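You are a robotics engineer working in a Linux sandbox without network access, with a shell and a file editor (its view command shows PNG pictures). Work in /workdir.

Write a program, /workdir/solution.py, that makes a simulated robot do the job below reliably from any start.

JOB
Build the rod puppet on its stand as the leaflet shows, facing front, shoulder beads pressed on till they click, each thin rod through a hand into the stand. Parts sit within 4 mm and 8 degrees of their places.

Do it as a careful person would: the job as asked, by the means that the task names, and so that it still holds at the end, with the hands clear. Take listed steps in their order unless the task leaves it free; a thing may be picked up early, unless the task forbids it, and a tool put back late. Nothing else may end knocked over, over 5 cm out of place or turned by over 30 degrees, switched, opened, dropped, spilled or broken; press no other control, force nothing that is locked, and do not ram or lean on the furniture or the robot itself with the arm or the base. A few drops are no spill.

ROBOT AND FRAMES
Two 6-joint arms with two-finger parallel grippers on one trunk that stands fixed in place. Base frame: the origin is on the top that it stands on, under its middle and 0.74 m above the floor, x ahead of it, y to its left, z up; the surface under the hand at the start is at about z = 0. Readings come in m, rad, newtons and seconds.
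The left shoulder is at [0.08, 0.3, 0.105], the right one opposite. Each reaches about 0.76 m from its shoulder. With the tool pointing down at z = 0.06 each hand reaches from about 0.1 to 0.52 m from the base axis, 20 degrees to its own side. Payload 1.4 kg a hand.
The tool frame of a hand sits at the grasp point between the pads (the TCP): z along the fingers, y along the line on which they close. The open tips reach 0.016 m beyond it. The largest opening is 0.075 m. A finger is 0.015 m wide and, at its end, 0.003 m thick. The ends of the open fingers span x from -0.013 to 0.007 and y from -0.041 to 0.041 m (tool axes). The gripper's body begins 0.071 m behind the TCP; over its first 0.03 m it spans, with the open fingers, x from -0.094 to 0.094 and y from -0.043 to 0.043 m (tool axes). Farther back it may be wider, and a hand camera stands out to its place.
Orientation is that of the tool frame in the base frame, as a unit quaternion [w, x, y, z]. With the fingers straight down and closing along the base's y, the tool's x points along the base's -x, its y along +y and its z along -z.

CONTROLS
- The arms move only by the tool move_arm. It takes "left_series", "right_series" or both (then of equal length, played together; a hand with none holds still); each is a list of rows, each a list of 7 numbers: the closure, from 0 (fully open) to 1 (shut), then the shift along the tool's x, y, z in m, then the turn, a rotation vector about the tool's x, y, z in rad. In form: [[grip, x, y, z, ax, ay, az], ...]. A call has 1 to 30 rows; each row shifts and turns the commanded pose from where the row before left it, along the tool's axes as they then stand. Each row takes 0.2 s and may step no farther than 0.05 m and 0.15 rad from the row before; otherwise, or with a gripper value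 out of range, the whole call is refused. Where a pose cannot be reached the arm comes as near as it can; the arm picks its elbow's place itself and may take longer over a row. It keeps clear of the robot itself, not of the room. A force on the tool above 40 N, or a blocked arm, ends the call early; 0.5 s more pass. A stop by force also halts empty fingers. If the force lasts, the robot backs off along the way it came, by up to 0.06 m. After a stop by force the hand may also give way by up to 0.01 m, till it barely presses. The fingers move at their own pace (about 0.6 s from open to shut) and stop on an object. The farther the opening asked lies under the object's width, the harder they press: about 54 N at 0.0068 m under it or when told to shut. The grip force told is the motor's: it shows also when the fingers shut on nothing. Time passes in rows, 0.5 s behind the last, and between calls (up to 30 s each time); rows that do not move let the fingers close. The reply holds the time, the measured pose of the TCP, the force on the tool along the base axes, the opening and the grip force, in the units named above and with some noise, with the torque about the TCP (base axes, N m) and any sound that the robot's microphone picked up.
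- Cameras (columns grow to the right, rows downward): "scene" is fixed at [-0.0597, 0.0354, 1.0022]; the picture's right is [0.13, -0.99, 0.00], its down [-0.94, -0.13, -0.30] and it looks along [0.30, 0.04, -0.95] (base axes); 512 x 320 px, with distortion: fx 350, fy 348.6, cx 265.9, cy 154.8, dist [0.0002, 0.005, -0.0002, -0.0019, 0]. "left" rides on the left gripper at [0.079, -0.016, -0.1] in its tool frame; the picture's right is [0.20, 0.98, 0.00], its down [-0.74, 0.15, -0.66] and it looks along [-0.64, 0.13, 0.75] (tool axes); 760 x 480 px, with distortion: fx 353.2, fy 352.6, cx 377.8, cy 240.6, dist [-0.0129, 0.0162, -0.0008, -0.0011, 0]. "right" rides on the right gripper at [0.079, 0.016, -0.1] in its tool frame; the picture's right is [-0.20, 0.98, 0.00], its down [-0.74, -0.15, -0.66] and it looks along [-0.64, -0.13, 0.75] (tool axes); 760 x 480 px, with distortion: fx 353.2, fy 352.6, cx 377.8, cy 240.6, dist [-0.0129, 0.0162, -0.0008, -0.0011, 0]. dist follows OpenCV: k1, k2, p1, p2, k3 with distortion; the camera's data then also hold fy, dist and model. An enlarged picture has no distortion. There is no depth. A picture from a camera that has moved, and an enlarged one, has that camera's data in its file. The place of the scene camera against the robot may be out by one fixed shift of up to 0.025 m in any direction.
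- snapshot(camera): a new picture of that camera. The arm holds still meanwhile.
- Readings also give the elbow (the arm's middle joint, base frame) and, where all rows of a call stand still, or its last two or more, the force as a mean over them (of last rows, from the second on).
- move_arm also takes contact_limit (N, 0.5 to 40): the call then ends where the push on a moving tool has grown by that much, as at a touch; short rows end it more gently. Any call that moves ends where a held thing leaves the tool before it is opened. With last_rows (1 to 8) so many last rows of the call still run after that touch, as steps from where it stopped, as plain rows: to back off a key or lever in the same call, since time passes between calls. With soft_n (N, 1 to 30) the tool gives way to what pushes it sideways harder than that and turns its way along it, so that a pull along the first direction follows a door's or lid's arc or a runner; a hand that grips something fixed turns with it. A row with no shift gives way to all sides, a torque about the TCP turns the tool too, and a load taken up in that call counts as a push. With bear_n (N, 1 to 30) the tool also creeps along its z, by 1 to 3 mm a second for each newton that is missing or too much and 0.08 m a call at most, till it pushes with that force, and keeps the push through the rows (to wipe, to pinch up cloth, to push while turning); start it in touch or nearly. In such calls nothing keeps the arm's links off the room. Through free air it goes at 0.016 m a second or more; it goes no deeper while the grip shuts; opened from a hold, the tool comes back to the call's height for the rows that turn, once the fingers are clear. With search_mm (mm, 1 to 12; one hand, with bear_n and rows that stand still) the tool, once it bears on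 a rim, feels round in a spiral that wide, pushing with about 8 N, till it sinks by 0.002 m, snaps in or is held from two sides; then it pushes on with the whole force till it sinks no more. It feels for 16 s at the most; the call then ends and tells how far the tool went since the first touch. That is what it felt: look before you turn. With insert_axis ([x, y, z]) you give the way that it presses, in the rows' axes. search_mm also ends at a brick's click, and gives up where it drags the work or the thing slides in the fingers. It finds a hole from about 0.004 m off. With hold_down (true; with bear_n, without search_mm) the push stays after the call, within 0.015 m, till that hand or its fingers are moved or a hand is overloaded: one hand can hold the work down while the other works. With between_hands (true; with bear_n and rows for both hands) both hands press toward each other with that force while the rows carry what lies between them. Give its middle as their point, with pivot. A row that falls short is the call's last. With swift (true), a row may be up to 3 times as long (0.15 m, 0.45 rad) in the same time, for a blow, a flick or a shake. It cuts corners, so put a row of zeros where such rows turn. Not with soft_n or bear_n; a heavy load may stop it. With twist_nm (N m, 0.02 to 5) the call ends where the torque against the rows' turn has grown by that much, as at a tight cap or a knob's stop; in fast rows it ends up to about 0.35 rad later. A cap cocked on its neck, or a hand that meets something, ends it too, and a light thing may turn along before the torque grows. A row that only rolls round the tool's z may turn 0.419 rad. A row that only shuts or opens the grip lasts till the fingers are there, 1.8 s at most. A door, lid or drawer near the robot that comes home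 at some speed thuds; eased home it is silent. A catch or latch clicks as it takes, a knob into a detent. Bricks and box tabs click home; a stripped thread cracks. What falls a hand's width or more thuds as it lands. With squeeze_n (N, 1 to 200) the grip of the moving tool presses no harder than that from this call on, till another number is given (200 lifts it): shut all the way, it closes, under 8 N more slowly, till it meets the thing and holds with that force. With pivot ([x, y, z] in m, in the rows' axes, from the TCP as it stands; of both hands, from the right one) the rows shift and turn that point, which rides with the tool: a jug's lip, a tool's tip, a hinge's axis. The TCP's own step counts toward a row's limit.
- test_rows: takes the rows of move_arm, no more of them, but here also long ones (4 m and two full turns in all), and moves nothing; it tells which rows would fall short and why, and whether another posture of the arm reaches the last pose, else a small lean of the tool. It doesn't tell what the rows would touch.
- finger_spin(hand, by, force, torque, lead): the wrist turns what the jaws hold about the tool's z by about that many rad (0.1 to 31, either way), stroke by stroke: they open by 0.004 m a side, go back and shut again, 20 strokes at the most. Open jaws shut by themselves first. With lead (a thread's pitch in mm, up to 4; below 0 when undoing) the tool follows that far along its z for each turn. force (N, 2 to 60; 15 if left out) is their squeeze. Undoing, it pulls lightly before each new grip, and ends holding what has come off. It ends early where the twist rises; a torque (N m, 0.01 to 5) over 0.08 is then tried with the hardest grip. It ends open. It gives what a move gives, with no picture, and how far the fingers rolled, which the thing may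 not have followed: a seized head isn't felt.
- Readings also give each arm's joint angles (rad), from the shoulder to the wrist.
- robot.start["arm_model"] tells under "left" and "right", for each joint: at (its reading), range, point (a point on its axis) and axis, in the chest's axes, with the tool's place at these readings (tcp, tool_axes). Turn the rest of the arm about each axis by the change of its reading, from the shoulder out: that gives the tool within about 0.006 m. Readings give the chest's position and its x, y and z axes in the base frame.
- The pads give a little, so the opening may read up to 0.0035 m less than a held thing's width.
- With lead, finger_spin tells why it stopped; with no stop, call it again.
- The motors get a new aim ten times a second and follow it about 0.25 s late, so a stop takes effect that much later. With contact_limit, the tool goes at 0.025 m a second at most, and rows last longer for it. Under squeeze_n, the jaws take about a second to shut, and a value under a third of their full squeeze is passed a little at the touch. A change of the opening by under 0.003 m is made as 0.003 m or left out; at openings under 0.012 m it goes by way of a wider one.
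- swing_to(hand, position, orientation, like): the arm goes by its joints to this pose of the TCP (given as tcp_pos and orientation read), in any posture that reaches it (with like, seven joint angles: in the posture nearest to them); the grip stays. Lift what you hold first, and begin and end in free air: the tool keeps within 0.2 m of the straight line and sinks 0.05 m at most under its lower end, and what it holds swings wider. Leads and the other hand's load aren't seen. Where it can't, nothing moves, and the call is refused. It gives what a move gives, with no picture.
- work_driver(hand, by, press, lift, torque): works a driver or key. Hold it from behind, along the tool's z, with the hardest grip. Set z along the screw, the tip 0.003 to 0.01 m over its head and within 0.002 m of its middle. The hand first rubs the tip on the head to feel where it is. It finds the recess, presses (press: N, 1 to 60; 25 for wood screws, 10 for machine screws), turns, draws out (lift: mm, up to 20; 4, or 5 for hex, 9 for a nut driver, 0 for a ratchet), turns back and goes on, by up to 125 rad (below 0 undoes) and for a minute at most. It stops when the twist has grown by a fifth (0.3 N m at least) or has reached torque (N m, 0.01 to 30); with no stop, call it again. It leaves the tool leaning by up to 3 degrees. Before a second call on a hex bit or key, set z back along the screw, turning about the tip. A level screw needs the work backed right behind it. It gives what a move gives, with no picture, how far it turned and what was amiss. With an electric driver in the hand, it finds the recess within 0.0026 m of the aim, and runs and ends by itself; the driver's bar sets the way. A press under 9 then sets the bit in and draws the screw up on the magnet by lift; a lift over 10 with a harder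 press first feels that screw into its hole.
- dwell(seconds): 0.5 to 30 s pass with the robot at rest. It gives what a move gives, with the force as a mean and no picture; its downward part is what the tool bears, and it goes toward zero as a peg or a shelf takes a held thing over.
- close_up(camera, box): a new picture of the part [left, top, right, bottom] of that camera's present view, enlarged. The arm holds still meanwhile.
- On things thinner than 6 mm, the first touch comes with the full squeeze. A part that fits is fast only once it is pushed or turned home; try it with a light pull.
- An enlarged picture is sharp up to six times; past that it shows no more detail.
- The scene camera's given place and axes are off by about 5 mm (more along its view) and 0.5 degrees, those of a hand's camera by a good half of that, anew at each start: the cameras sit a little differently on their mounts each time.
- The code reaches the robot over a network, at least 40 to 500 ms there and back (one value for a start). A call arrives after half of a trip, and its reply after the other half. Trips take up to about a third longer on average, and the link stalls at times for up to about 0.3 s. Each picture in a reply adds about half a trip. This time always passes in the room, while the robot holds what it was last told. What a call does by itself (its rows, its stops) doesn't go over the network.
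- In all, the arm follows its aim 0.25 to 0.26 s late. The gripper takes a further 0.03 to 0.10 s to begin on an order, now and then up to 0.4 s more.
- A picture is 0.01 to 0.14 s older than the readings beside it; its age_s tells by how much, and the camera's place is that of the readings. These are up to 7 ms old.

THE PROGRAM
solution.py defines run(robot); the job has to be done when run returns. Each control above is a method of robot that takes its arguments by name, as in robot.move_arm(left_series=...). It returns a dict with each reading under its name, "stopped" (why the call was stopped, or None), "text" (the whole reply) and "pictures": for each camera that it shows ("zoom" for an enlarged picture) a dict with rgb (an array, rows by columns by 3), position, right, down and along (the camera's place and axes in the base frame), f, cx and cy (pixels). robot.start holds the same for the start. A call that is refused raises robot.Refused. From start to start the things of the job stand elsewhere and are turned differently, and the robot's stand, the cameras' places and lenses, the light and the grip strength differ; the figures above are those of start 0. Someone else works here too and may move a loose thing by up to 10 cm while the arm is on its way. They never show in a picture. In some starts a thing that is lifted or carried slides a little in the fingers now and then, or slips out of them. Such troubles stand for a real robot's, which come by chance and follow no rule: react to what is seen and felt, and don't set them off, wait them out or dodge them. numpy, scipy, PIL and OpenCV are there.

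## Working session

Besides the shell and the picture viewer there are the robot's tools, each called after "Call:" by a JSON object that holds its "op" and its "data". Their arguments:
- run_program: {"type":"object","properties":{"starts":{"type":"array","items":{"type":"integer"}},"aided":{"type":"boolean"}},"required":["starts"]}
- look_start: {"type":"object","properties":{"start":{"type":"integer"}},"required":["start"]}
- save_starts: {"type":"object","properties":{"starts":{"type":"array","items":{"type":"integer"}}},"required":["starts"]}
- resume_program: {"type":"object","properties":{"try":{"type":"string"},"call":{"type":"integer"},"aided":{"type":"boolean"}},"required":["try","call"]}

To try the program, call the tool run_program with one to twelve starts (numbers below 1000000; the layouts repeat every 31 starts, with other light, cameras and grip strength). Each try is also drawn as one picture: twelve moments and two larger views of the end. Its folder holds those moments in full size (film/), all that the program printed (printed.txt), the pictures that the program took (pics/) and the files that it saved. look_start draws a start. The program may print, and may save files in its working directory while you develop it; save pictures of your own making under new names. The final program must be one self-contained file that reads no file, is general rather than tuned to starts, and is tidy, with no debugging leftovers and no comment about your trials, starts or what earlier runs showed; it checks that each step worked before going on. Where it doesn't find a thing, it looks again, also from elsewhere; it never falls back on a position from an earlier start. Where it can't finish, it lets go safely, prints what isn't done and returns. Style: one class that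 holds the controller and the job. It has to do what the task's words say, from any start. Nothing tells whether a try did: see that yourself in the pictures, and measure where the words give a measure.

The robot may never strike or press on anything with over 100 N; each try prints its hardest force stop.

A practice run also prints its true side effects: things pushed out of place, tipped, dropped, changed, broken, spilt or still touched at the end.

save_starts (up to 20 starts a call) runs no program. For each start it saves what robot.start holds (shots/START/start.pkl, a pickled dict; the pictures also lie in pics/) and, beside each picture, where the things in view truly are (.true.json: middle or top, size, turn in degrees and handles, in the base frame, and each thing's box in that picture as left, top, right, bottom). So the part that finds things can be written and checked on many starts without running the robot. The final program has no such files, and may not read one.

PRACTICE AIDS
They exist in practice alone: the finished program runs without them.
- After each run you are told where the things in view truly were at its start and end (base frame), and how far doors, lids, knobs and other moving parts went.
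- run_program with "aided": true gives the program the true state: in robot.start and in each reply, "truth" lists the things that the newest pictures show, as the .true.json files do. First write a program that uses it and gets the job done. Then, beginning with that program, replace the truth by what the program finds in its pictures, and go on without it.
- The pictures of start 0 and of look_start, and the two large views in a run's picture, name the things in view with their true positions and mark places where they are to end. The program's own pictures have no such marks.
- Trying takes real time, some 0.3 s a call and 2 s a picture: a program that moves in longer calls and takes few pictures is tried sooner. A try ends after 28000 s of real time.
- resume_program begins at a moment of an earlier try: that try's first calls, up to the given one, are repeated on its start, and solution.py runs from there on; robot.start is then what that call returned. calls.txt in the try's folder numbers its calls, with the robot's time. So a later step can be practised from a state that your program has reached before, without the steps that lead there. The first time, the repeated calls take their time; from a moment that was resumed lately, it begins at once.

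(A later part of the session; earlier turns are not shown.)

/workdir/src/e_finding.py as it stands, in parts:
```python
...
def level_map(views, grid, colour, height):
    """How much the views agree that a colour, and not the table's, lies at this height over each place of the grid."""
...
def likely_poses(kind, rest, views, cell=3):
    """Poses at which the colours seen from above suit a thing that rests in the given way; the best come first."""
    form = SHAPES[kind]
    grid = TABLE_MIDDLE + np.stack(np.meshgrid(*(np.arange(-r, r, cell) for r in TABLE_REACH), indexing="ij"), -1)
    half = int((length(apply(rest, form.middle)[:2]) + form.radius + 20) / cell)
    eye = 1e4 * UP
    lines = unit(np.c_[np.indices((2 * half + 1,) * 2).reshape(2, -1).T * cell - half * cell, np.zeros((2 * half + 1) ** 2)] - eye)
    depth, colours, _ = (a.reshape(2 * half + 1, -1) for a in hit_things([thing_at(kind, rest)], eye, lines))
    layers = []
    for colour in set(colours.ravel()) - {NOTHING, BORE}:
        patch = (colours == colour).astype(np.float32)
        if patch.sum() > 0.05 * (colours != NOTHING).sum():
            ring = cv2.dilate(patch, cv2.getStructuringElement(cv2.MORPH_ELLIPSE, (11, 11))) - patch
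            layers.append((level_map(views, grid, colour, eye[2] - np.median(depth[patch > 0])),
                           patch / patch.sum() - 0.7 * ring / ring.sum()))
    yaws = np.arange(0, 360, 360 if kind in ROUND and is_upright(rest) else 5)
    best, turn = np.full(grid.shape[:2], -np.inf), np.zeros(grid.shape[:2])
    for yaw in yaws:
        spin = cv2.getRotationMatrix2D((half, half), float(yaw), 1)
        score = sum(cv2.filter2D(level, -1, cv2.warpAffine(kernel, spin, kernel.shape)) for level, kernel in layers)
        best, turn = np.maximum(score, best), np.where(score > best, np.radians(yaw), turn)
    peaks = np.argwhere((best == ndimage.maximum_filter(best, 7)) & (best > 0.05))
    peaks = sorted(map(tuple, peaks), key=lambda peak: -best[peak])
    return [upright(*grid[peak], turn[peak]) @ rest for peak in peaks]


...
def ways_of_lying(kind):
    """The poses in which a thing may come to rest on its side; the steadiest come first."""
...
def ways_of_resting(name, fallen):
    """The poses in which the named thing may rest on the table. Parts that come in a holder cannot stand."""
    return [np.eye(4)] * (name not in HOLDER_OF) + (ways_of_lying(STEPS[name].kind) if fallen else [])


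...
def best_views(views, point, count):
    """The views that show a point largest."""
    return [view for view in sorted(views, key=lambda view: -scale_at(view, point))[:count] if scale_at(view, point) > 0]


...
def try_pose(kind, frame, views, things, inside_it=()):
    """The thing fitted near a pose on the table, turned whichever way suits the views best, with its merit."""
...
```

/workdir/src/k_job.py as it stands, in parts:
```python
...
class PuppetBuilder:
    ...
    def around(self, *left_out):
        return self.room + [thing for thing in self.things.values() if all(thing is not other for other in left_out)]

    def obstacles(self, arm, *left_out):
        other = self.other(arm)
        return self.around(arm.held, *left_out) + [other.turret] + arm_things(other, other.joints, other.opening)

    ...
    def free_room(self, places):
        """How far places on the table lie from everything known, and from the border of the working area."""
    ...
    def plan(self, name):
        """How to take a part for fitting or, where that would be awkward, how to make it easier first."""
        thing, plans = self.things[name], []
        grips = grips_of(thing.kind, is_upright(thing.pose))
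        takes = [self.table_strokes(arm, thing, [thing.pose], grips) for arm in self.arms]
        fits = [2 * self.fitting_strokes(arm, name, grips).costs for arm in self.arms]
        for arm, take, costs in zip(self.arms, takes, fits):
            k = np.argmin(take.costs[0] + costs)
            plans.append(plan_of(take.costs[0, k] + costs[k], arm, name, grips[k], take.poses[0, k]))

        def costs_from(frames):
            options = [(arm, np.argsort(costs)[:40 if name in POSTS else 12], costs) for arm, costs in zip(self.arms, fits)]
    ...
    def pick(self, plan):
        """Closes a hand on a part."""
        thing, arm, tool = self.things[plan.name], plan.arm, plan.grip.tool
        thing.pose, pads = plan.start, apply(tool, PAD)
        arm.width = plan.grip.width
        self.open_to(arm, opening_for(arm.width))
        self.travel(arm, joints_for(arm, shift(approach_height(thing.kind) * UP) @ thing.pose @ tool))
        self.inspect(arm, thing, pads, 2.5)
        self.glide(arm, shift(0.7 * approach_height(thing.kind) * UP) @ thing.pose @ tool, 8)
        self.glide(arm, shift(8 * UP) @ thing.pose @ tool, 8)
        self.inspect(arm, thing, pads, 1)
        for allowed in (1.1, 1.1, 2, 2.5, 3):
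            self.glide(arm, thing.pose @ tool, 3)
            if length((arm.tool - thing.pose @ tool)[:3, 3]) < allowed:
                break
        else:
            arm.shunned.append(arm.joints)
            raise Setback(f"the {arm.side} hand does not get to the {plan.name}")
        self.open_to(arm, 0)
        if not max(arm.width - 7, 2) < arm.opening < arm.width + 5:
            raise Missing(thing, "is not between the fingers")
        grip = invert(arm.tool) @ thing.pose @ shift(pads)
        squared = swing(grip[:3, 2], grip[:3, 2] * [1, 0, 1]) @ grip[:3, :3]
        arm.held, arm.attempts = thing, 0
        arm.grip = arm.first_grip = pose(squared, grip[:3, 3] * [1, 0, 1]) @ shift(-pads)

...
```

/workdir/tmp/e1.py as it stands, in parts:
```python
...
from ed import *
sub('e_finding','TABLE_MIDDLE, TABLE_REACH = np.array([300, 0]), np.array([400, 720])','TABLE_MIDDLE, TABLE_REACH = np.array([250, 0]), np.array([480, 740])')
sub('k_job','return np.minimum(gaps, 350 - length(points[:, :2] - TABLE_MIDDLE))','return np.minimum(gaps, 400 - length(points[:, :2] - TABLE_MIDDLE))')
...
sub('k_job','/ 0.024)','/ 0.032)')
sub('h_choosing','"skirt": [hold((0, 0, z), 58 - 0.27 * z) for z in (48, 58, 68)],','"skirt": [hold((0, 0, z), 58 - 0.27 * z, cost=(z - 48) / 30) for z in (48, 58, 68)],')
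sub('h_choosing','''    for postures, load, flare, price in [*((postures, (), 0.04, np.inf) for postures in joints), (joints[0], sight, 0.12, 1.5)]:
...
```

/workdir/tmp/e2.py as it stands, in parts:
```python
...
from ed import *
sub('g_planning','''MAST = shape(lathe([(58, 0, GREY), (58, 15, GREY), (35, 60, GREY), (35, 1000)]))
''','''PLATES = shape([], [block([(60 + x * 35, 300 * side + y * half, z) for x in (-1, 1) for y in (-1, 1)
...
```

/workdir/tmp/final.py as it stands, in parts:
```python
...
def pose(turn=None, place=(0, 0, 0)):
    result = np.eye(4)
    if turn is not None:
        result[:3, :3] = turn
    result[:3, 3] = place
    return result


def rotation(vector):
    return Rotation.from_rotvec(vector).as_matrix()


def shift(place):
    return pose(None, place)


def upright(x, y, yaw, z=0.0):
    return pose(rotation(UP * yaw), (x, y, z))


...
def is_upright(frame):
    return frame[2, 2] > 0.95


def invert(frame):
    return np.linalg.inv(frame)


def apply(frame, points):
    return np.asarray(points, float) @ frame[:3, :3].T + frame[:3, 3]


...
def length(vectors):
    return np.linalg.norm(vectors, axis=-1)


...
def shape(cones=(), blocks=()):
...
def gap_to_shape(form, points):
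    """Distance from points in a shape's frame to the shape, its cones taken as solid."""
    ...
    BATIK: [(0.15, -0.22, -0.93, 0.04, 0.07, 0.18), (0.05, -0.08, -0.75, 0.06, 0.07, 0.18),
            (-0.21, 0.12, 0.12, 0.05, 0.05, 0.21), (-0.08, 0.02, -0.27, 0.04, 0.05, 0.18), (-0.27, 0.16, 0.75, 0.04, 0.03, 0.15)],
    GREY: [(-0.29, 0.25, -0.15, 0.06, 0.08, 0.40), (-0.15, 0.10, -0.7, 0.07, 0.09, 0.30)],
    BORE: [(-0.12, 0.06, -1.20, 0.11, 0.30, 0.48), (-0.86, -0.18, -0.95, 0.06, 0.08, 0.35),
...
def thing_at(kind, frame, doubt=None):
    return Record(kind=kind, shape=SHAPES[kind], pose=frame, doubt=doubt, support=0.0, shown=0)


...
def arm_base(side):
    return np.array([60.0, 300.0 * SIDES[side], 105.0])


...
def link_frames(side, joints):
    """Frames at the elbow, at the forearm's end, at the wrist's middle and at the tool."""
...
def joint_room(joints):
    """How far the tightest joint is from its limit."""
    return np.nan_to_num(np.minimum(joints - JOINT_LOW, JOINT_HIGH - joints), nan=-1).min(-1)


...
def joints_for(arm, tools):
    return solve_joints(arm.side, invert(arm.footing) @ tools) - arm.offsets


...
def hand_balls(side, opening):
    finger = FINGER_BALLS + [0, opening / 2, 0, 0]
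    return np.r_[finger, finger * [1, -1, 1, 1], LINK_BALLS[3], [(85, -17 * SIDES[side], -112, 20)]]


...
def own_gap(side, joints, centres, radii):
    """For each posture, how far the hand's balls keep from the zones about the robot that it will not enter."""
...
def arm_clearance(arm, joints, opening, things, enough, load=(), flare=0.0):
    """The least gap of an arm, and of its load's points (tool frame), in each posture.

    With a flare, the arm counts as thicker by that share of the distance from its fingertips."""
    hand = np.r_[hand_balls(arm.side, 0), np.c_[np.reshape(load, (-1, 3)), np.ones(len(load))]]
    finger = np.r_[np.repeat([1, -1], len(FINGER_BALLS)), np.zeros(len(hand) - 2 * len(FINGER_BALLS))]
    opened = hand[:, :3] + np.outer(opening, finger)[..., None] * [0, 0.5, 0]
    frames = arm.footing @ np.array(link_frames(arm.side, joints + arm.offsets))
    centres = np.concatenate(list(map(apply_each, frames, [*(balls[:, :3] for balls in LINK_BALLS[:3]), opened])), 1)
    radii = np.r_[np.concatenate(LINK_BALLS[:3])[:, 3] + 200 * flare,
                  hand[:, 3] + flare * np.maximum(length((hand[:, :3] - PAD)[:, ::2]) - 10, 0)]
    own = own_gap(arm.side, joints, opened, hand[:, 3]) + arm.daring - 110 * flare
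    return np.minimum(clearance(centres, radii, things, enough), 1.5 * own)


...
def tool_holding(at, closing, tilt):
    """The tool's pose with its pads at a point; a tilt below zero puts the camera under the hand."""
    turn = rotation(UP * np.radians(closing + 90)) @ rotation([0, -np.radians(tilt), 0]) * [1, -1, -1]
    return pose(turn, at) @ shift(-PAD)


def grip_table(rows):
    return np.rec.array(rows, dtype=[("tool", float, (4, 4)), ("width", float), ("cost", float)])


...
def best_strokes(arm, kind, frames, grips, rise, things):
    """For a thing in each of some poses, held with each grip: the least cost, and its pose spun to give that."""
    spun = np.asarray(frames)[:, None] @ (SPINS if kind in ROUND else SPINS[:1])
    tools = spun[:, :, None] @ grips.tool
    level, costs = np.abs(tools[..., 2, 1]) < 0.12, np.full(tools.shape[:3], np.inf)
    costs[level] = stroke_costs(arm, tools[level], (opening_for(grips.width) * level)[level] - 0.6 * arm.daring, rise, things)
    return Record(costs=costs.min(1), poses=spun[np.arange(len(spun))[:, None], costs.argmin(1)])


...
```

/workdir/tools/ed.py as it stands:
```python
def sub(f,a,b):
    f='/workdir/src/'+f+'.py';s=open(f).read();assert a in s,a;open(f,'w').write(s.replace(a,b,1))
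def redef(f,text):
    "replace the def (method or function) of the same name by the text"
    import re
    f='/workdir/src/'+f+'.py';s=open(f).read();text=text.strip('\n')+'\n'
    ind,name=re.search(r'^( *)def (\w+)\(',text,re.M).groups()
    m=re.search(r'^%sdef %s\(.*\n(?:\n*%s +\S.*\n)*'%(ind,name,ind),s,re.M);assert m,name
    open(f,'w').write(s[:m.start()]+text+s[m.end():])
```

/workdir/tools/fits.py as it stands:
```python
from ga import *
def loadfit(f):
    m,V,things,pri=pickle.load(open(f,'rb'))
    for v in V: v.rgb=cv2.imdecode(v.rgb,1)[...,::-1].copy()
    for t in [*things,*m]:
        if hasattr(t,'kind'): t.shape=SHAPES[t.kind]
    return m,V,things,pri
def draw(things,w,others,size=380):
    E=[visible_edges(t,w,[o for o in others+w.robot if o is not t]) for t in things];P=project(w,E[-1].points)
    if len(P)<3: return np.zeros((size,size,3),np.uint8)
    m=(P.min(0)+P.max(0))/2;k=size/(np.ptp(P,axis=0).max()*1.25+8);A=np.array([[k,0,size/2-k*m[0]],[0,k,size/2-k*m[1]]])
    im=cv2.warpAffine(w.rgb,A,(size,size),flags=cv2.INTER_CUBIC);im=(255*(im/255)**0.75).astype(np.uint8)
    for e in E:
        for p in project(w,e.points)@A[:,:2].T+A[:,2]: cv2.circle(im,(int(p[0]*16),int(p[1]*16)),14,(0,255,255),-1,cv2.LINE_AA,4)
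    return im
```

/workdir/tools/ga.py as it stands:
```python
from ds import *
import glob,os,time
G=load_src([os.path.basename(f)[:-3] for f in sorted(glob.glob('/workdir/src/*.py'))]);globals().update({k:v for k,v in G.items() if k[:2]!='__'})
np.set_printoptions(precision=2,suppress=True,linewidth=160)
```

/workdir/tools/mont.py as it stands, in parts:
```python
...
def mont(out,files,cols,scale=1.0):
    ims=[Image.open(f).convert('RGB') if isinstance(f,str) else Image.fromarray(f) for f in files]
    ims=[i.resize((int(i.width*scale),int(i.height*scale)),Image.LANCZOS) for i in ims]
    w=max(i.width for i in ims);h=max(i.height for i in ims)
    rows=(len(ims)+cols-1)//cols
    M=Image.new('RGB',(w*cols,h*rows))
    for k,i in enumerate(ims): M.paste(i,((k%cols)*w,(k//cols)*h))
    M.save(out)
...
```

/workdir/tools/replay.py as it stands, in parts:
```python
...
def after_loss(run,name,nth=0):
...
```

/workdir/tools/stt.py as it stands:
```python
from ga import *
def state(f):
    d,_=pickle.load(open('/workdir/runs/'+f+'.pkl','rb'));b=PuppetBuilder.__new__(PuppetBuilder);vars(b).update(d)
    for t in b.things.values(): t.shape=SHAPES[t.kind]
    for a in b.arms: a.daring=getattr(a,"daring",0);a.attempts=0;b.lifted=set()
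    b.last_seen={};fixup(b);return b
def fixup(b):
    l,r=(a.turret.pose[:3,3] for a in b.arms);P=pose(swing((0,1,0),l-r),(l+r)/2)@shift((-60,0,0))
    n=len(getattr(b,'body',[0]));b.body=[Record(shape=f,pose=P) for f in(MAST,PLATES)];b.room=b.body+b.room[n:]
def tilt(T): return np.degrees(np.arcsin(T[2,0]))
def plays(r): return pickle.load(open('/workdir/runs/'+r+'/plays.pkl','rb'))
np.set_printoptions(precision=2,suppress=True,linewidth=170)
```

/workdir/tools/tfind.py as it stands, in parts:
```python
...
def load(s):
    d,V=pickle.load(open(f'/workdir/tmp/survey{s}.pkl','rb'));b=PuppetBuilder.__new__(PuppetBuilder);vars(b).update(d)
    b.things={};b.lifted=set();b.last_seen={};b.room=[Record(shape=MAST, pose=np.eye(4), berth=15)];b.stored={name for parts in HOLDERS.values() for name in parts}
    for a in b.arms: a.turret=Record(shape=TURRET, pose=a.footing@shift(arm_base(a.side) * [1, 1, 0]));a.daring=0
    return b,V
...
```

```bash
cd /workdir/tools; export OPENBLAS_NUM_THREADS=1; cat > ../tmp/b.py <<'P'
import sys;sys.path.insert(0,'/workdir/tools')
from stt import *
def zones(side,q,H):
    elbow,_,wrist,tool=link_frames(side,q);out=['wrist %.0f'%(length(wrist[:2,3]-arm_base(side)[:2])-58)]
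    for i,(f,lo,hi,be) in enumerate(BODY_ZONES+[(elbow,*z) for z in UPPER_ARM_ZONES]):
        l=apply(invert(f)@tool,H[:,:3]);g=length(l-np.clip(l,lo,hi))-H[:,3]-be
        if g.min()<10: out.append('z%d %.0f %s'%(i,g.min(),H[g.argmin(),:3].round()))
    return out
for r in('025_start22','025_start17'):
    b=state(r+'/state_a_first_bead');a=b.arms[1];t=b.things['first bead'];print(r,apply(invert(a.footing),t.pose[:3,3]),a.offsets);a.daring=100
    S=np.array([upright(0,0,y) for y in np.radians(np.arange(0,360,2.5))]);H=hand_balls('right',24)
    for lean in(-.2,-.1,0,.1,.2):
      res=[]
      for tl in range(-48,43,6):
        T=t.pose@S@tool_holding(np.array([0,0,13.]),0,tl)@shift(PAD)@pose(rotation([lean,0,0]))@shift(-PAD);rows=[]
        for h in (0,20,40):
            J=joints_for(a,shift(h*UP)@T);ok=joint_room(J)
            J=np.nan_to_num(J);g=own_gap('right',J,H[None,:,:3],H[:,3])
            rows.append(np.c_[g,ok,arm_clearance(a,J,24,b.obstacles(a,t),20,(),0.04)])
        R=np.array(rows);m=np.where((R[:,:,1].min(0)>0.02)&(R[:,:,2].min(0)>0.7),R[:,:,0].min(0),-99);k=m.argmax();res.append((m[k],tl,k*2.5,R[:,k,0],zones('right',joints_for(a,T[k]),H)))
      for x in sorted(res,key=lambda x:-x[0])[:3 if lean==0 else 1]: print(lean,*x[1:])
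for p in plays('025_start22'):
    if 'out of reach' in p['text']: print(zones('right',p['P'][-1],hand_balls('right',30)),zones('right',p['q'],hand_balls('right',30)))
P
python ../tmp/b.py
```

```text
025_start22 [ 114.   -367.2     3.79] [-0.    0.01 -0.    0.03  0.01 -0.01]
-0.2 18 110.0 [4.24 4.51 4.78] ['wrist 115', 'z1 4 [ 6. 14. 14.]', 'z5 6 [ -6.  35. -78.]', 'z6 6 [  85.   17. -112.]']
-0.1 18 112.5 [-3.49 -0.66  4.51] ['wrist 102', 'z1 4 [ 6. 14. 14.]', 'z5 -3 [ -6.  35. -78.]', 'z6 -3 [  85.   17. -112.]']
0 36 20.0 [-5.08 -4.8  -4.51] ['wrist 167', 'z1 -5 [  6. -14.  14.]', 'z5 2 [  85.   17. -112.]', 'z6 6 [  85.   17. -112.]']
0 30 20.0 [-6.28 -4.44 -4.15] ['wrist 154', 'z1 -6 [ -2. -22. -46.]', 'z5 -5 [  85.   17. -112.]', 'z6 -0 [  85.   17. -112.]']
0 24 15.0 [-9.04 -4.42 -3.9 ] ['wrist 139', 'z1 -9 [ -0. -20. -35.]', 'z5 -8 [  85.   17. -112.]', 'z6 -6 [  85.   17. -112.]']
0.1 24 17.5 [-4.17 -3.88 -3.59] ['wrist 143', 'z1 -4 [  6. -14.  14.]', 'z5 -2 [  85.   17. -112.]', 'z6 -1 [  85.   17. -112.]']
0.2 0 5.0 [-2.02 -1.73 -1.44] ['wrist 88', 'z1 -2 [  6. -14.  14.]', 'z5 -1 [ -6. -35. -78.]', 'z6 5 [  64.    0. -118.]']
025_start17 [ 139.58 -275.37    1.91] [-0.01  0.02 -0.02  0.    0.02  0.08]
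-0.2 30 177.5 [6.17 9.01 8.43] ['wrist 128', 'z1 6 [-58.  35. -78.]', 'z5 9 [ -6.  35. -78.]', 'z6 6 [  85.   17. -112.]']
-0.1 24 175.0 [-2.94 -1.12  2.33] ['wrist 110', 'z1 4 [-58.  35. -78.]', 'z5 -3 [ -6.  35. -78.]', 'z6 -3 [  85.   17. -112.]']
0 36 32.5 [-3.33 -0.55 -3.69] ['wrist 119', 'z5 -1 [  64.    0. -118.]', 'z6 -3 [  85.   17. -112.]']
0 30 37.5 [-3.87 -1.13 -4.49] ['wrist 113', 'z5 -2 [  64.    0. -118.]', 'z6 -4 [  85.   17. -112.]']
0 24 42.5 [-5.21 -2.99 -5.64] ['wrist 106', 'z5 -4 [  64.    0. -118.]', 'z6 -5 [  85.   17. -112.]']
0.1 30 47.5 [2.36 5.18 2.59] ['wrist 130', 'z5 6 [  64.    0. -118.]', 'z6 2 [  85.   17. -112.]']
0.2 30 57.5 [6.89 8.78 6.2 ] ['wrist 143', 'z6 7 [  85.   17. -112.]']
['wrist 167', 'z1 -6 [  6. -17.  14.]', 'z6 8 [  85.   17. -112.]'] ['wrist 170', 'z1 -1 [  6. -17.  14.]']
['wrist 167', 'z1 -6 [  6. -17.  14.]', 'z6 8 [  85.   17. -112.]'] ['wrist 171', 'z1 -1 [  6. -17.  14.]']
['wrist 167', 'z1 -6 [  6. -17.  14.]', 'z6 8 [  85.   17. -112.]'] ['wrist 170', 'z1 -1 [  6. -17.  14.]']
['wrist 155', 'z1 -6 [  6. -17.  14.]', 'z6 5 [  85.   17. -112.]'] ['wrist 157', 'z1 -1 [  6. -17.  14.]', 'z6 9 [  85.   17. -112.]']
['wrist 167', 'z1 -6 [  6. -17.  14.]', 'z6 8 [  85.   17. -112.]'] ['wrist 169', 'z1 -0 [  6. -17.  14.]']
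['wrist 167', 'z1 -6 [  6. -17.  14.]', 'z6 8 [  85.   17. -112.]'] ['wrist 171', 'z1 -1 [  6. -17.  14.]']
['wrist 167', 'z1 -6 [  6. -17.  14.]', 'z6 8 [  85.   17. -112.]'] ['wrist 170', 'z1 -1 [  6. -17.  14.]']
['wrist 155', 'z1 -6 [  6. -17.  14.]', 'z6 5 [  85.   17. -112.]'] ['wrist 157', 'z1 -1 [  6. -17.  14.]', 'z6 10 [  85.   17. -112.]']
['wrist 167', 'z1 -6 [  6. -17.  14.]', 'z6 8 [  85.   17. -112.]'] ['wrist 169', 'z1 -0 [  6. -17.  14.]']
```

```bash
cd /workdir/tools; export OPENBLAS_NUM_THREADS=1; python - <<'P'
from ed import *
redef('h_choosing','''
def grips_of(kind, standing=True, lifting=True, leaning=False):
    """The tool poses, in a thing's frame, with which a hand may hold it; the width and awkwardness of each.

    A hand that leans to one side needs less room beside the robot's body, but tips the thing as it closes."""
    rows, reaches = [], STANDING_REACHES if standing else LYING_REACHES
    for way in [way for way in HOLDS[kind] if way.firm or not lifting]:
        balls = np.concatenate([hand_balls(side, way.width + spare) for side, spare in zip(SIDES, (3, 12))])
        margins = balls[:, 3] + 0.08 * np.maximum(-balls[:, 2], 0)
        for closing, half, (tilt, back) in itertools.product(way.closing, [0] if kind in ROUND else [0, 180], reaches):
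            tool, cost = tool_holding(way.at, closing + half, tilt) @ shift(-back * UP), way.cost + back + (tilt / way.tilt) ** 2
            if (gap_to_shape(SHAPES[kind], apply(tool, balls[:, :3])) - np.where(balls[:, 2] > -60, balls[:, 3], margins)).min() > 0.2:
                rows += [(tool @ pose(rotation([lean, 0, 0]), PAD) @ shift(-PAD), way.width, cost + 30 * abs(lean))
                         for lean in ((0, -0.1, 0.1, -0.2, 0.2) if leaning else [0])]
    return grip_table(rows)
''')
redef('h_choosing','''
def opening_for(arm, width):
    """How far the fingers stand apart on their way to and from a grip of this width."""
    return np.minimum(width + np.where(width < 8, 12, 16) * (1 - 0.035 * arm.daring), WIDEST)
''')
sub('h_choosing','np.abs(tools[..., 2, 1]) < 0.12,','np.abs(tools[..., 2, 1]) < 0.12 + 0.025 * arm.daring,')
sub('h_choosing','(opening_for(grips.width) * level)[level] - 0.6 * arm.daring,','(opening_for(arm, grips.width) * level)[level],')
sub('g_planning','+ arm.daring - 110 * flare','+ 0.35 * arm.daring - 110 * flare')
sub('k_job','grips = grips_of(thing.kind, is_upright(thing.pose))','grips = grips_of(thing.kind, is_upright(thing.pose), leaning=any(arm.daring for arm in self.arms))')
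P
sed -i 's/opening_for(arm.width)/opening_for(arm, arm.width)/' ../src/k_job.py; grep -n "opening_for" ../src/*.py | cut -c1-120
cat > ../tmp/b.py <<'P'
import sys;sys.path.insert(0,'/workdir/tools')
from stt import *
for r in('025_start22','025_start17','023_start22','023_start17'):
    b=state(r+'/state_a_first_bead')
    for a in b.arms: a.joints=a.rest
    for d in (0,4,8,12):
        for a in b.arms: a.daring=d
        t0=time.time()
        try: p=b.plan('first bead');print(r,d,'tilt %d lean %.2f cost %.1f'%(tilt(p.grip.tool),p.grip.tool[2,1],p.cost),p.spot is not None,'%.0fs'%(time.time()-t0))
        except Setback: print(r,d,'X')
P
python ../tmp/b.py
```

```text
../src/h_choosing.py:81:def opening_for(arm, width):
../src/h_choosing.py:108:    costs[level] = stroke_costs(arm, tools[level], (opening_for(arm, grips.width) * level)[leve
../src/k_job.py:691:        self.open_to(arm, opening_for(arm, arm.width))
../src/k_job.py:761:        self.open_to(arm, opening_for(arm, arm.width))
../src/k_job.py:1043:                    self.open_to(arm, opening_for(arm, arm.width))
025_start22 0 X
025_start22 4 tilt 18 lean 0.19 cost 17.7 True 11s
025_start22 8 tilt 18 lean 0.19 cost 17.8 True 12s
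025_start22 12 tilt 18 lean 0.19 cost 17.8 True 13s
025_start17 0 X
025_start17 4 tilt 24 lean 0.18 cost 18.5 True 10s
025_start17 8 tilt 18 lean -0.19 cost 18.2 True 10s
025_start17 12 tilt -48 lean -0.07 cost 15.8 False 10s
023_start22 0 X
023_start22 4 tilt 18 lean 0.19 cost 17.8 True 11s
023_start22 8 tilt 18 lean 0.19 cost 17.8 True 12s
023_start22 12 tilt 18 lean 0.19 cost 17.8 True 12s
023_start17 0 X
023_start17 4 tilt 24 lean 0.18 cost 18.6 True 10s
023_start17 8 tilt 24 lean -0.18 cost 17.0 True 10s
023_start17 12 tilt 24 lean -0.09 cost 15.2 True 11s
```

```bash
cd /workdir; sed -n '/INJECT skirt/,$p' runs/025_start0/log.txt | cut -c1-170 | head -50; sed -n '/INJECT first bead/,$p' runs/025_start5/log.txt | cut -c1-170 | head -30
```

```text
 144  240 INJECT skirt tip
 146  246 INJECT drop
 148  248 FORGET skirt
 169  258 find skirt False ('0.35', '(218 -130 27)')
 173  269 explore 1 [('right', True), ('right', 0)]
 173  269 find skirt True ('0.36', '(183 -131 27)')
 175  278 plan skirt left tilt -72 w42 cost 9.7 at(183 -131 27)  
 181  292   fit l skirt s39/237 d(-0.5 1.7 1.0) r(-0.4 0.9 0.0)
 181  292   fit l skirt s42/213 d(-9.2 19.8 1.0) r(-0.4 0.9 0.0)
 185  296   fit l skirt s34/233 d(1.9 -0.1 1.9) r(-0.8 1.7 -0.0)
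 185  296   fit l skirt s33/233 d(2.1 0.2 1.7) r(-0.7 1.4 0.1)
 187  305 SETBACK pick Setback the left arm was stopped
 192  316 plan skirt left tilt 59 w39 cost 11.6 at(184 -130 30)  
 199  336   fit l skirt s28/260 d(3.2 1.4 -0.2) r(0.0 -0.1 -2.5)
 199  336   fit l skirt s29/260 d(4.4 1.4 0.1) r(-0.0 0.0 -2.1)
 203  340   fit l skirt s26/260 d(1.3 -4.4 -1.0) r(0.4 -0.8 3.7)
 203  340   fit l skirt s27/260 d(-0.1 -9.5 -0.3) r(0.2 -0.4 5.8)
 208  358 SETBACK pick Setback the left hand does not get to the skirt
 214  372 plan skirt left tilt -72 w42 cost 13.4 at(189 -133 29)  
 220  390   fit l skirt s29/236 d(-4.5 9.0 0.0) r(-0.0 0.0 -4.9)
 220  390   fit l skirt s29/236 d(-4.6 9.5 0.2) r(-0.1 0.1 -5.1)
 224  394   fit l skirt s19/149 d(-0.3 -1.7 -0.1) r(0.0 -0.1 2.0)
 224  394   fit l skirt s20/149 d(-0.7 -2.4 -0.4) r(0.1 -0.1 2.8)
 224  394 SETBACK pick Missing the skirt is not where it was
 224  394 FORGET skirt
 247  408 find skirt True ('0.54', '(182 -73 28)')
 247  408 SETBACK plan Setback no arm can take the skirt
 248  408 SETBACK plan Setback no arm can take the skirt
 249  408 SETBACK plan Setback no arm can take the skirt
 250  408 SETBACK plan Setback no arm can take the skirt
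 251  408 SETBACK plan Setback no arm can take the skirt
 252  408 SETBACK plan Setback no arm can take the skirt
 253  408 SETBACK plan Setback no arm can take the skirt
 254  408 SETBACK plan Setback no arm can take the skirt
 254  408 ERROR [('<module>', 34), ('build', 2364), ('g', 32), ('persist', 2349), ('add_part', 2318), ('fetch', 2302), ('g', 32), ('plan', 1898), ('cheapest', 1951)] Setb
 412  709 INJECT first bead over
 413  709   fit r bead s89/62 d(0.1 0.0 0.6) r(-0.2 -0.7 -0.0)
 416  718 INJECT drop
 418  721 FORGET bead
 426  738   fit sl torso s34/520 d(-0.2 -0.6 -0.0) r(-0.9 -0.1 -0.1)
 426  738   fit sl red arm s62/401 d(-0.3 0.5 0.1) r(0.1 -2.2 -0.1)
 426  738   fit sl bead s12/170 d(0.3 -0.9 1.3) r(0.3 0.1 0.0)
 426  738   fit sl bead s16/160 d(0.8 -1.7 -0.1) r(0.5 0.3 0.0)
 428  738   fit ls torso s34/520 d(-0.4 -0.5 -0.0) r(-0.8 -0.1 0.2)
 428  738   fit ls red arm s63/393 d(-0.1 0.6 0.1) r(0.3 -2.0 -0.2)
 428  738   fit ls bead s10/171 d(0.4 -0.9 0.8) r(0.2 0.1 0.0)
 428  738   fit ls bead s15/152 d(0.5 -0.8 1.3) r(0.2 0.1 0.0)
 436  753   fit lsrr torso s43/1040 d(-0.7 0.1 0.3) r(0.0 0.1 -0.2)
 436  753   fit lsrr red arm s65/868 d(-0.3 0.5 0.3) r(0.3 -2.1 0.2)
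 436  753   fit lsrr bead s13/350 d(0.7 -1.4 1.9) r(0.2 0.2 0.0)
 436  753   fit lsrr bead s15/334 d(0.5 -1.2 0.6) r(0.4 0.3 0.0)
 436  753 SETBACK check_seat Missing the bead does not sit in its place
 436  753 FORGET bead
 450  753 find first bead False ('0.31', '(377 13 12)')
 454  771 explore 1 [('left', True), ('left', 0)]
 454  771 find first bead False ('0.11', '(334 15 12)')
 459  792 explore 1 [('right', True), ('right', 0)]
 459  792 find first bead False ('0.09', '(406 -75 7)')
 462  809 explore 0 [('left', True)]
 462  809 find first bead False ('0.09', '(406 -75 7)')
 467  832 explore 1 [('right', True), ('right', 0)]
 467  832 find first bead False ('0.14', '(339 23 12)')
 473  857 explore 1 [('left', True), ('left', 0)]
 473  857 find first bead False ('0.57', '(505 -412 0)')
 477  877 explore 0 [('left', True)]
```

```bash
cd /workdir/tools; cat ovm.py | head -20; python ovm.py 4 025_start0:181 025_start0:185 025_start0:199 025_start0:203 025_start5:436
```

```text
"ovm.py cols run:name ... -> tmp/m.jpg"
import cv2,sys,glob,numpy as np
ims=[cv2.imread(sorted(glob.glob('/workdir/runs/%s/ov/%s*'%tuple(a.split(':'))))[0]) for a in sys.argv[2:]];c=int(sys.argv[1])
w=max(i.shape[1] for i in ims);h=max(i.shape[0] for i in ims);M=np.zeros((h*-(-len(ims)//c),w*c,3),np.uint8)
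for k,i in enumerate(ims): M[k//c*h:k//c*h+i.shape[0],k%c*w:k%c*w+i.shape[1]]=i
cv2.imwrite('/workdir/tmp/m.jpg',M)Traceback (most recent call last):
  File "/workdir/tools/ovm.py", line 3, in <module>
    ims=[cv2.imread(sorted(glob.glob('/workdir/runs/%s/ov/%s*'%tuple(a.split(':'))))[0]) for a in sys.argv[2:]];c=int(sys.argv[1])
                    ~~~~~~~~~~~~~~~~~~~~~~~~~~~~~~~~~~~~~~~~~~~~~~~~~~~~~~~~~~~~~~~~^^^
IndexError: list index out of range
```

View /workdir/tmp/m.jpg

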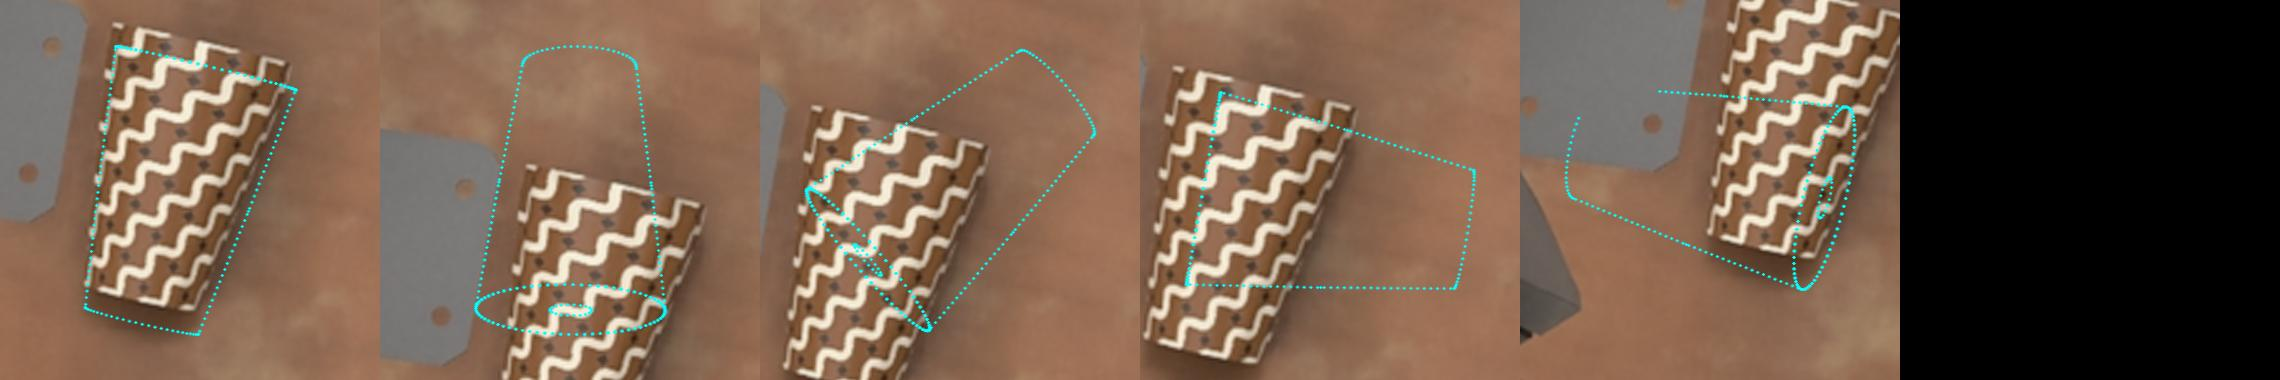

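```bash
cd /workdir/tools; python ovm.py 4 025_start0:0181 025_start0:0185 025_start0:0199 025_start0:0203; python - <<'P'
import cv2,glob,numpy as np
a=cv2.imread('/workdir/tmp/m.jpg');b=cv2.imread(glob.glob('/workdir/runs/025_start5/ov/0436_bead*')[0]);w=1500
cv2.imwrite('/workdir/tmp/m.jpg',np.vstack([cv2.resize(x,(w,x.shape[0]*w//x.shape[1]),interpolation=cv2.INTER_AREA) for x in(a,b)]))
P
```

```text
(no output)
```

View /workdir/tmp/m.jpg

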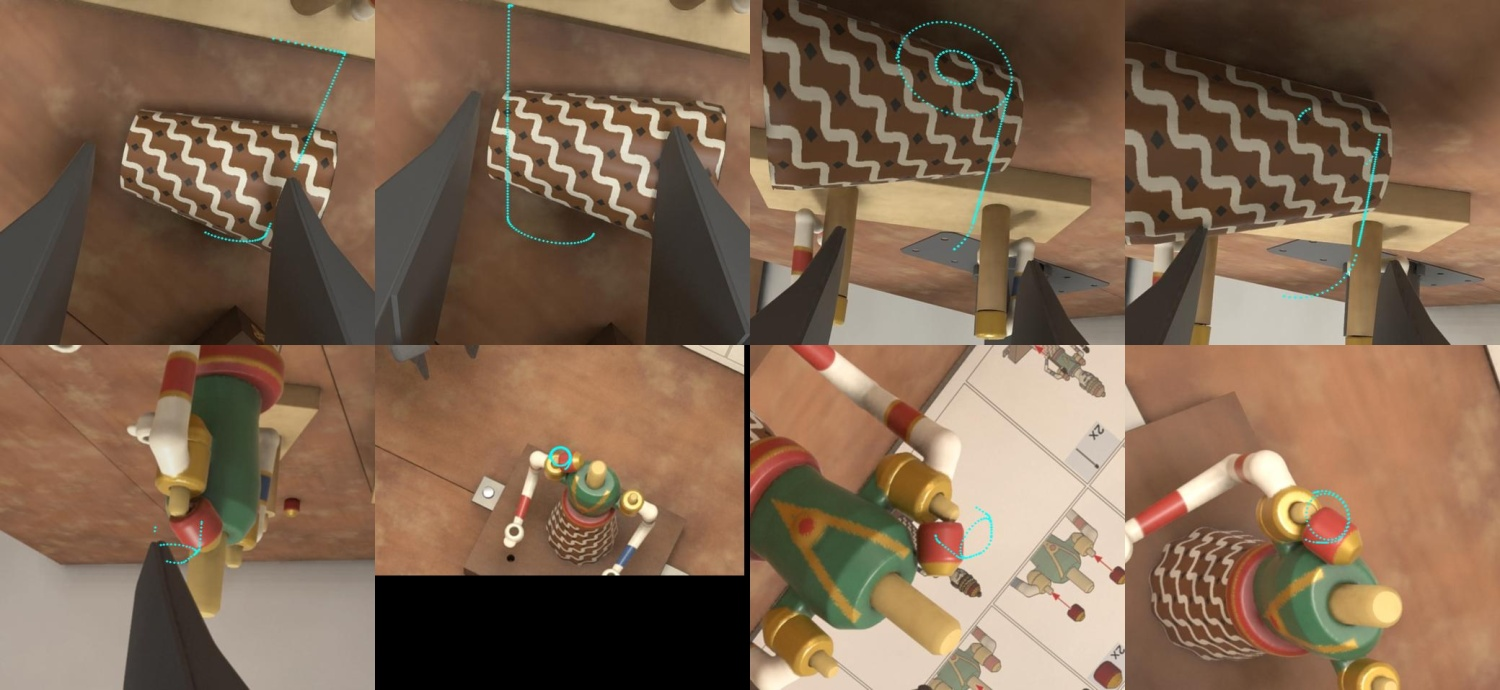

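```bash
cd /workdir/tools; export OPENBLAS_NUM_THREADS=1; cat > ../tmp/b.py <<'P'
import sys;sys.path.insert(0,'/workdir/tools')
from replay import *
from fits import draw
print([(cc,t['centre'],t.get('yaw_deg',t.get('yaw'))) for cc,_,TT in pickle.load(open('/workdir/runs/025_start0/truths.pkl','rb')) if 147<cc<=186 for t in TT if 'skirt' in t['name']])
b,V,old,T=after_loss('025_start0','skirt');t=np.array(list(T)[0]);n='skirt';ims=[]
b.things.pop(n,0);rest=ways_of_lying(n)[0];lm=G['level_map']
for mode in(0,1):
    if mode: G['level_map']=lambda v,g,c,h:lm(v,g,WHITE if c==BATIK else c,h)
    fr=likely_poses(n,rest,V);M=np.array([apply(f,SHAPES[n].middle)[:2] for f in fr]);d=length(M-t[:2])
    for k in np.flatnonzero(d<60)[:4]:
        x=try_pose(n,fr[k],V,b.around());print(k,M[k],b.free_room(M[k:k+1]),x.merit,x.support);ims.append(draw([thing_at(n,fr[k]),x],best_views(V,t,1)[0],[],300))
mont('/workdir/tmp/m.jpg',ims,4)
P
python ../tmp/b.py
```

```text
[(148, [0.214, -0.091, 0.023], 38.0), (149, [0.214, -0.091, 0.023], 38.0), (150, [0.214, -0.091, 0.023], 38.0), (151, [0.214, -0.091, 0.023], 38.0), (152, [0.214, -0.091, 0.023], 38.0), (153, [0.214, -0.091, 0.023], 38.0), (154, [0.214, -0.091, 0.023], 38.0), (155, [0.214, -0.091, 0.023], 38.0), (156, [0.214, -0.091, 0.023], 38.0), (157, [0.214, -0.091, 0.023], 38.0), (158, [0.214, -0.091, 0.023], 38.0), (159, [0.214, -0.091, 0.023], 38.0), (160, [0.214, -0.091, 0.023], 38.0), (161, [0.214, -0.091, 0.023], 38.0), (162, [0.214, -0.091, 0.023], 38.0), (163, [0.214, -0.091, 0.023], 38.0), (164, [0.214, -0.091, 0.023], 38.0), (165, [0.214, -0.091, 0.023], 38.0), (166, [0.214, -0.091, 0.023], 38.0), (167, [0.214, -0.091, 0.023], 38.0), (168, [0.214, -0.091, 0.023], 38.0), (169, [0.214, -0.091, 0.023], 38.0), (170, [0.214, -0.091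, 0.023], 38.0), (171, [0.214, -0.091, 0.023], 38.0), (172, [0.214, -0.091, 0.023], 38.0), (173, [0.214, -0.091, 0.023], 38.0), (174, [0.214, -0.091, 0.023], 38.0), (175, [0.214, -0.091, 0.023], 38.0), (176, [0.214, -0.091, 0.023], 38.0), (177, [0.214, -0.091, 0.023], 38.0), (178, [0.214, -0.091, 0.023], 38.0), (179, [0.214, -0.091, 0.023], 38.0), (180, [0.214, -0.091, 0.023], 38.0), (181, [0.214, -0.091, 0.023], 38.0), (182, [0.214, -0.091, 0.023], 38.0), (183, [0.208, -0.093, 0.022], 33.0), (184, [0.208, -0.093, 0.022], 33.0), (185, [0.208, -0.093, 0.022], 33.0), (186, [0.215, -0.09, 0.022], 33.0)]
31 [220. -98.] [49.17] 0.35150864404622645 0.4891203880140501
43 [172. -89.] [9.86] 0.2853997181985254 0.3569464297430372
50 [ 214. -125.] [32.02] 0.0 0.0
53 [184. -62.] [32.41] 0.27286959582228354 0.4217465014088459
35 [226. -95.] [55.88] 0.22679920247257584 0.4250867855290979
130 [ 214. -125.] [32.02] 0.0 0.0
135 [172. -86.] [11.17] 0.3359724728137755 0.43839662429938514
245 [ 241. -134.] [52.42] 0.17242781483668013 0.2946122708380038
```

View /workdir/tmp/m.jpg

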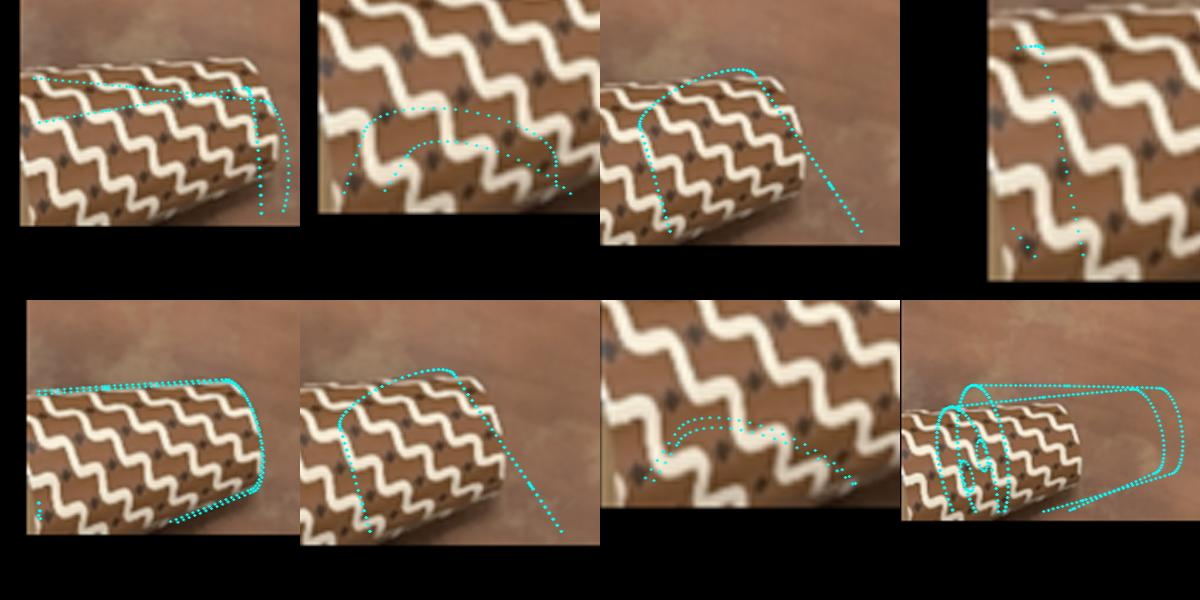

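```bash
cd /workdir/tools; export OPENBLAS_NUM_THREADS=1; python - <<'P'
from ed import *
sub('e_finding','''            layers.append((level_map(views, grid, colour, eye[2] - np.median(depth[patch > 0])),''','''            layers.append((level_map(views, grid, WHITE if colour == BATIK else colour, eye[2] - np.median(depth[patch > 0])),''')
sub('e_finding','''    peaks = np.argwhere((best == ndimage.maximum_filter(best, 7)) & (best > 0.05))
''','''    rivals = 0 if is_upright(rest) else ndimage.maximum_filter(best, 2 * half)
    peaks = np.argwhere((best == ndimage.maximum_filter(best, 7)) & (best > np.maximum(0.7 * rivals, 0.05)))
''')
sub('b_parts','''(-0.08, 0.02, -0.27, 0.04, 0.05, 0.18), (-0.27, 0.16, 0.75, 0.04, 0.03, 0.15)],''','''(-0.08, 0.02, -0.27, 0.04, 0.05, 0.18),
            (-0.27, 0.16, 0.75, 0.04, 0.03, 0.15), (0.08, -0.17, -0.3, 0.04, 0.04, 0.14)],''')
P
cat > ../tmp/b.py <<'P'
import sys;sys.path.insert(0,'/workdir/tools')
from replay import *
from fits import draw
ims=[]
for r in('025_start0','024_start0','024_start4','024_start5'):
  b,V,old,T=after_loss(r,'skirt');t=min(T,key=lambda t:length(t[:2]-old.pose[:2,3]));t=np.array(t);n='skirt';b.things.pop(n,0);print(r)
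  for rest in ways_of_resting(n,True):
    fr=likely_poses(n,rest,V);M=np.array([apply(f,SHAPES[n].middle)[:2] for f in fr]);d=length(M-t[:2])
    for k in np.flatnonzero(d<70)[:4]:
        x=try_pose(n,fr[k],V,b.around());print(' ',is_upright(rest),k,M[k],'%.2f %.2f'%(x.merit,x.support))
        if not is_upright(rest): ims.append(draw([x],best_views(V,t,1)[0],[],240))
mont('/workdir/tmp/m.jpg',ims,6)
P
python ../tmp/b.py
```

```text
025_start0
  True 53 [226. -98.] 0.24 0.36
  True 131 [193. -65.] 0.24 0.34
  True 176 [229. -56.] 0.13 0.19
  True 267 [ 268. -113.] 0.10 0.18
  False 35 [226. -95.] 0.41 0.51
024_start0
  True 167 [ 73. 160.] 0.20 0.35
  True 182 [ 34. 154.] 0.18 0.29
  True 275 [ 73. 124.] 0.13 0.24
  True 361 [  1. 127.] 0.06 0.12
  False 165 [ 55. 157.] 0.42 0.53
  False 189 [ 91. 163.] 0.22 0.34
  False 194 [ 88. 139.] 0.15 0.26
  False 197 [ 64. 133.] 0.18 0.27
024_start4
  True 71 [172. 160.] 0.26 0.36
  True 89 [208. 172.] 0.26 0.38
  True 148 [202. 193.] 0.21 0.30
  True 264 [220. 133.] 0.06 0.09
  False 25 [187. 166.] 0.50 0.58
024_start5
  True 0 [274. 139.] 0.58 0.63
  True 203 [328.  97.] 0.04 0.08
  True 504 [265. 187.] 0.10 0.16
  True 561 [316. 136.] 0.12 0.19
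  False 23 [268. 130.] 0.19 0.27
  False 28 [253. 118.] 0.10 0.17
  False 33 [277. 109.] 0.09 0.16
  False 60 [304. 175.] 0.23 0.33
```

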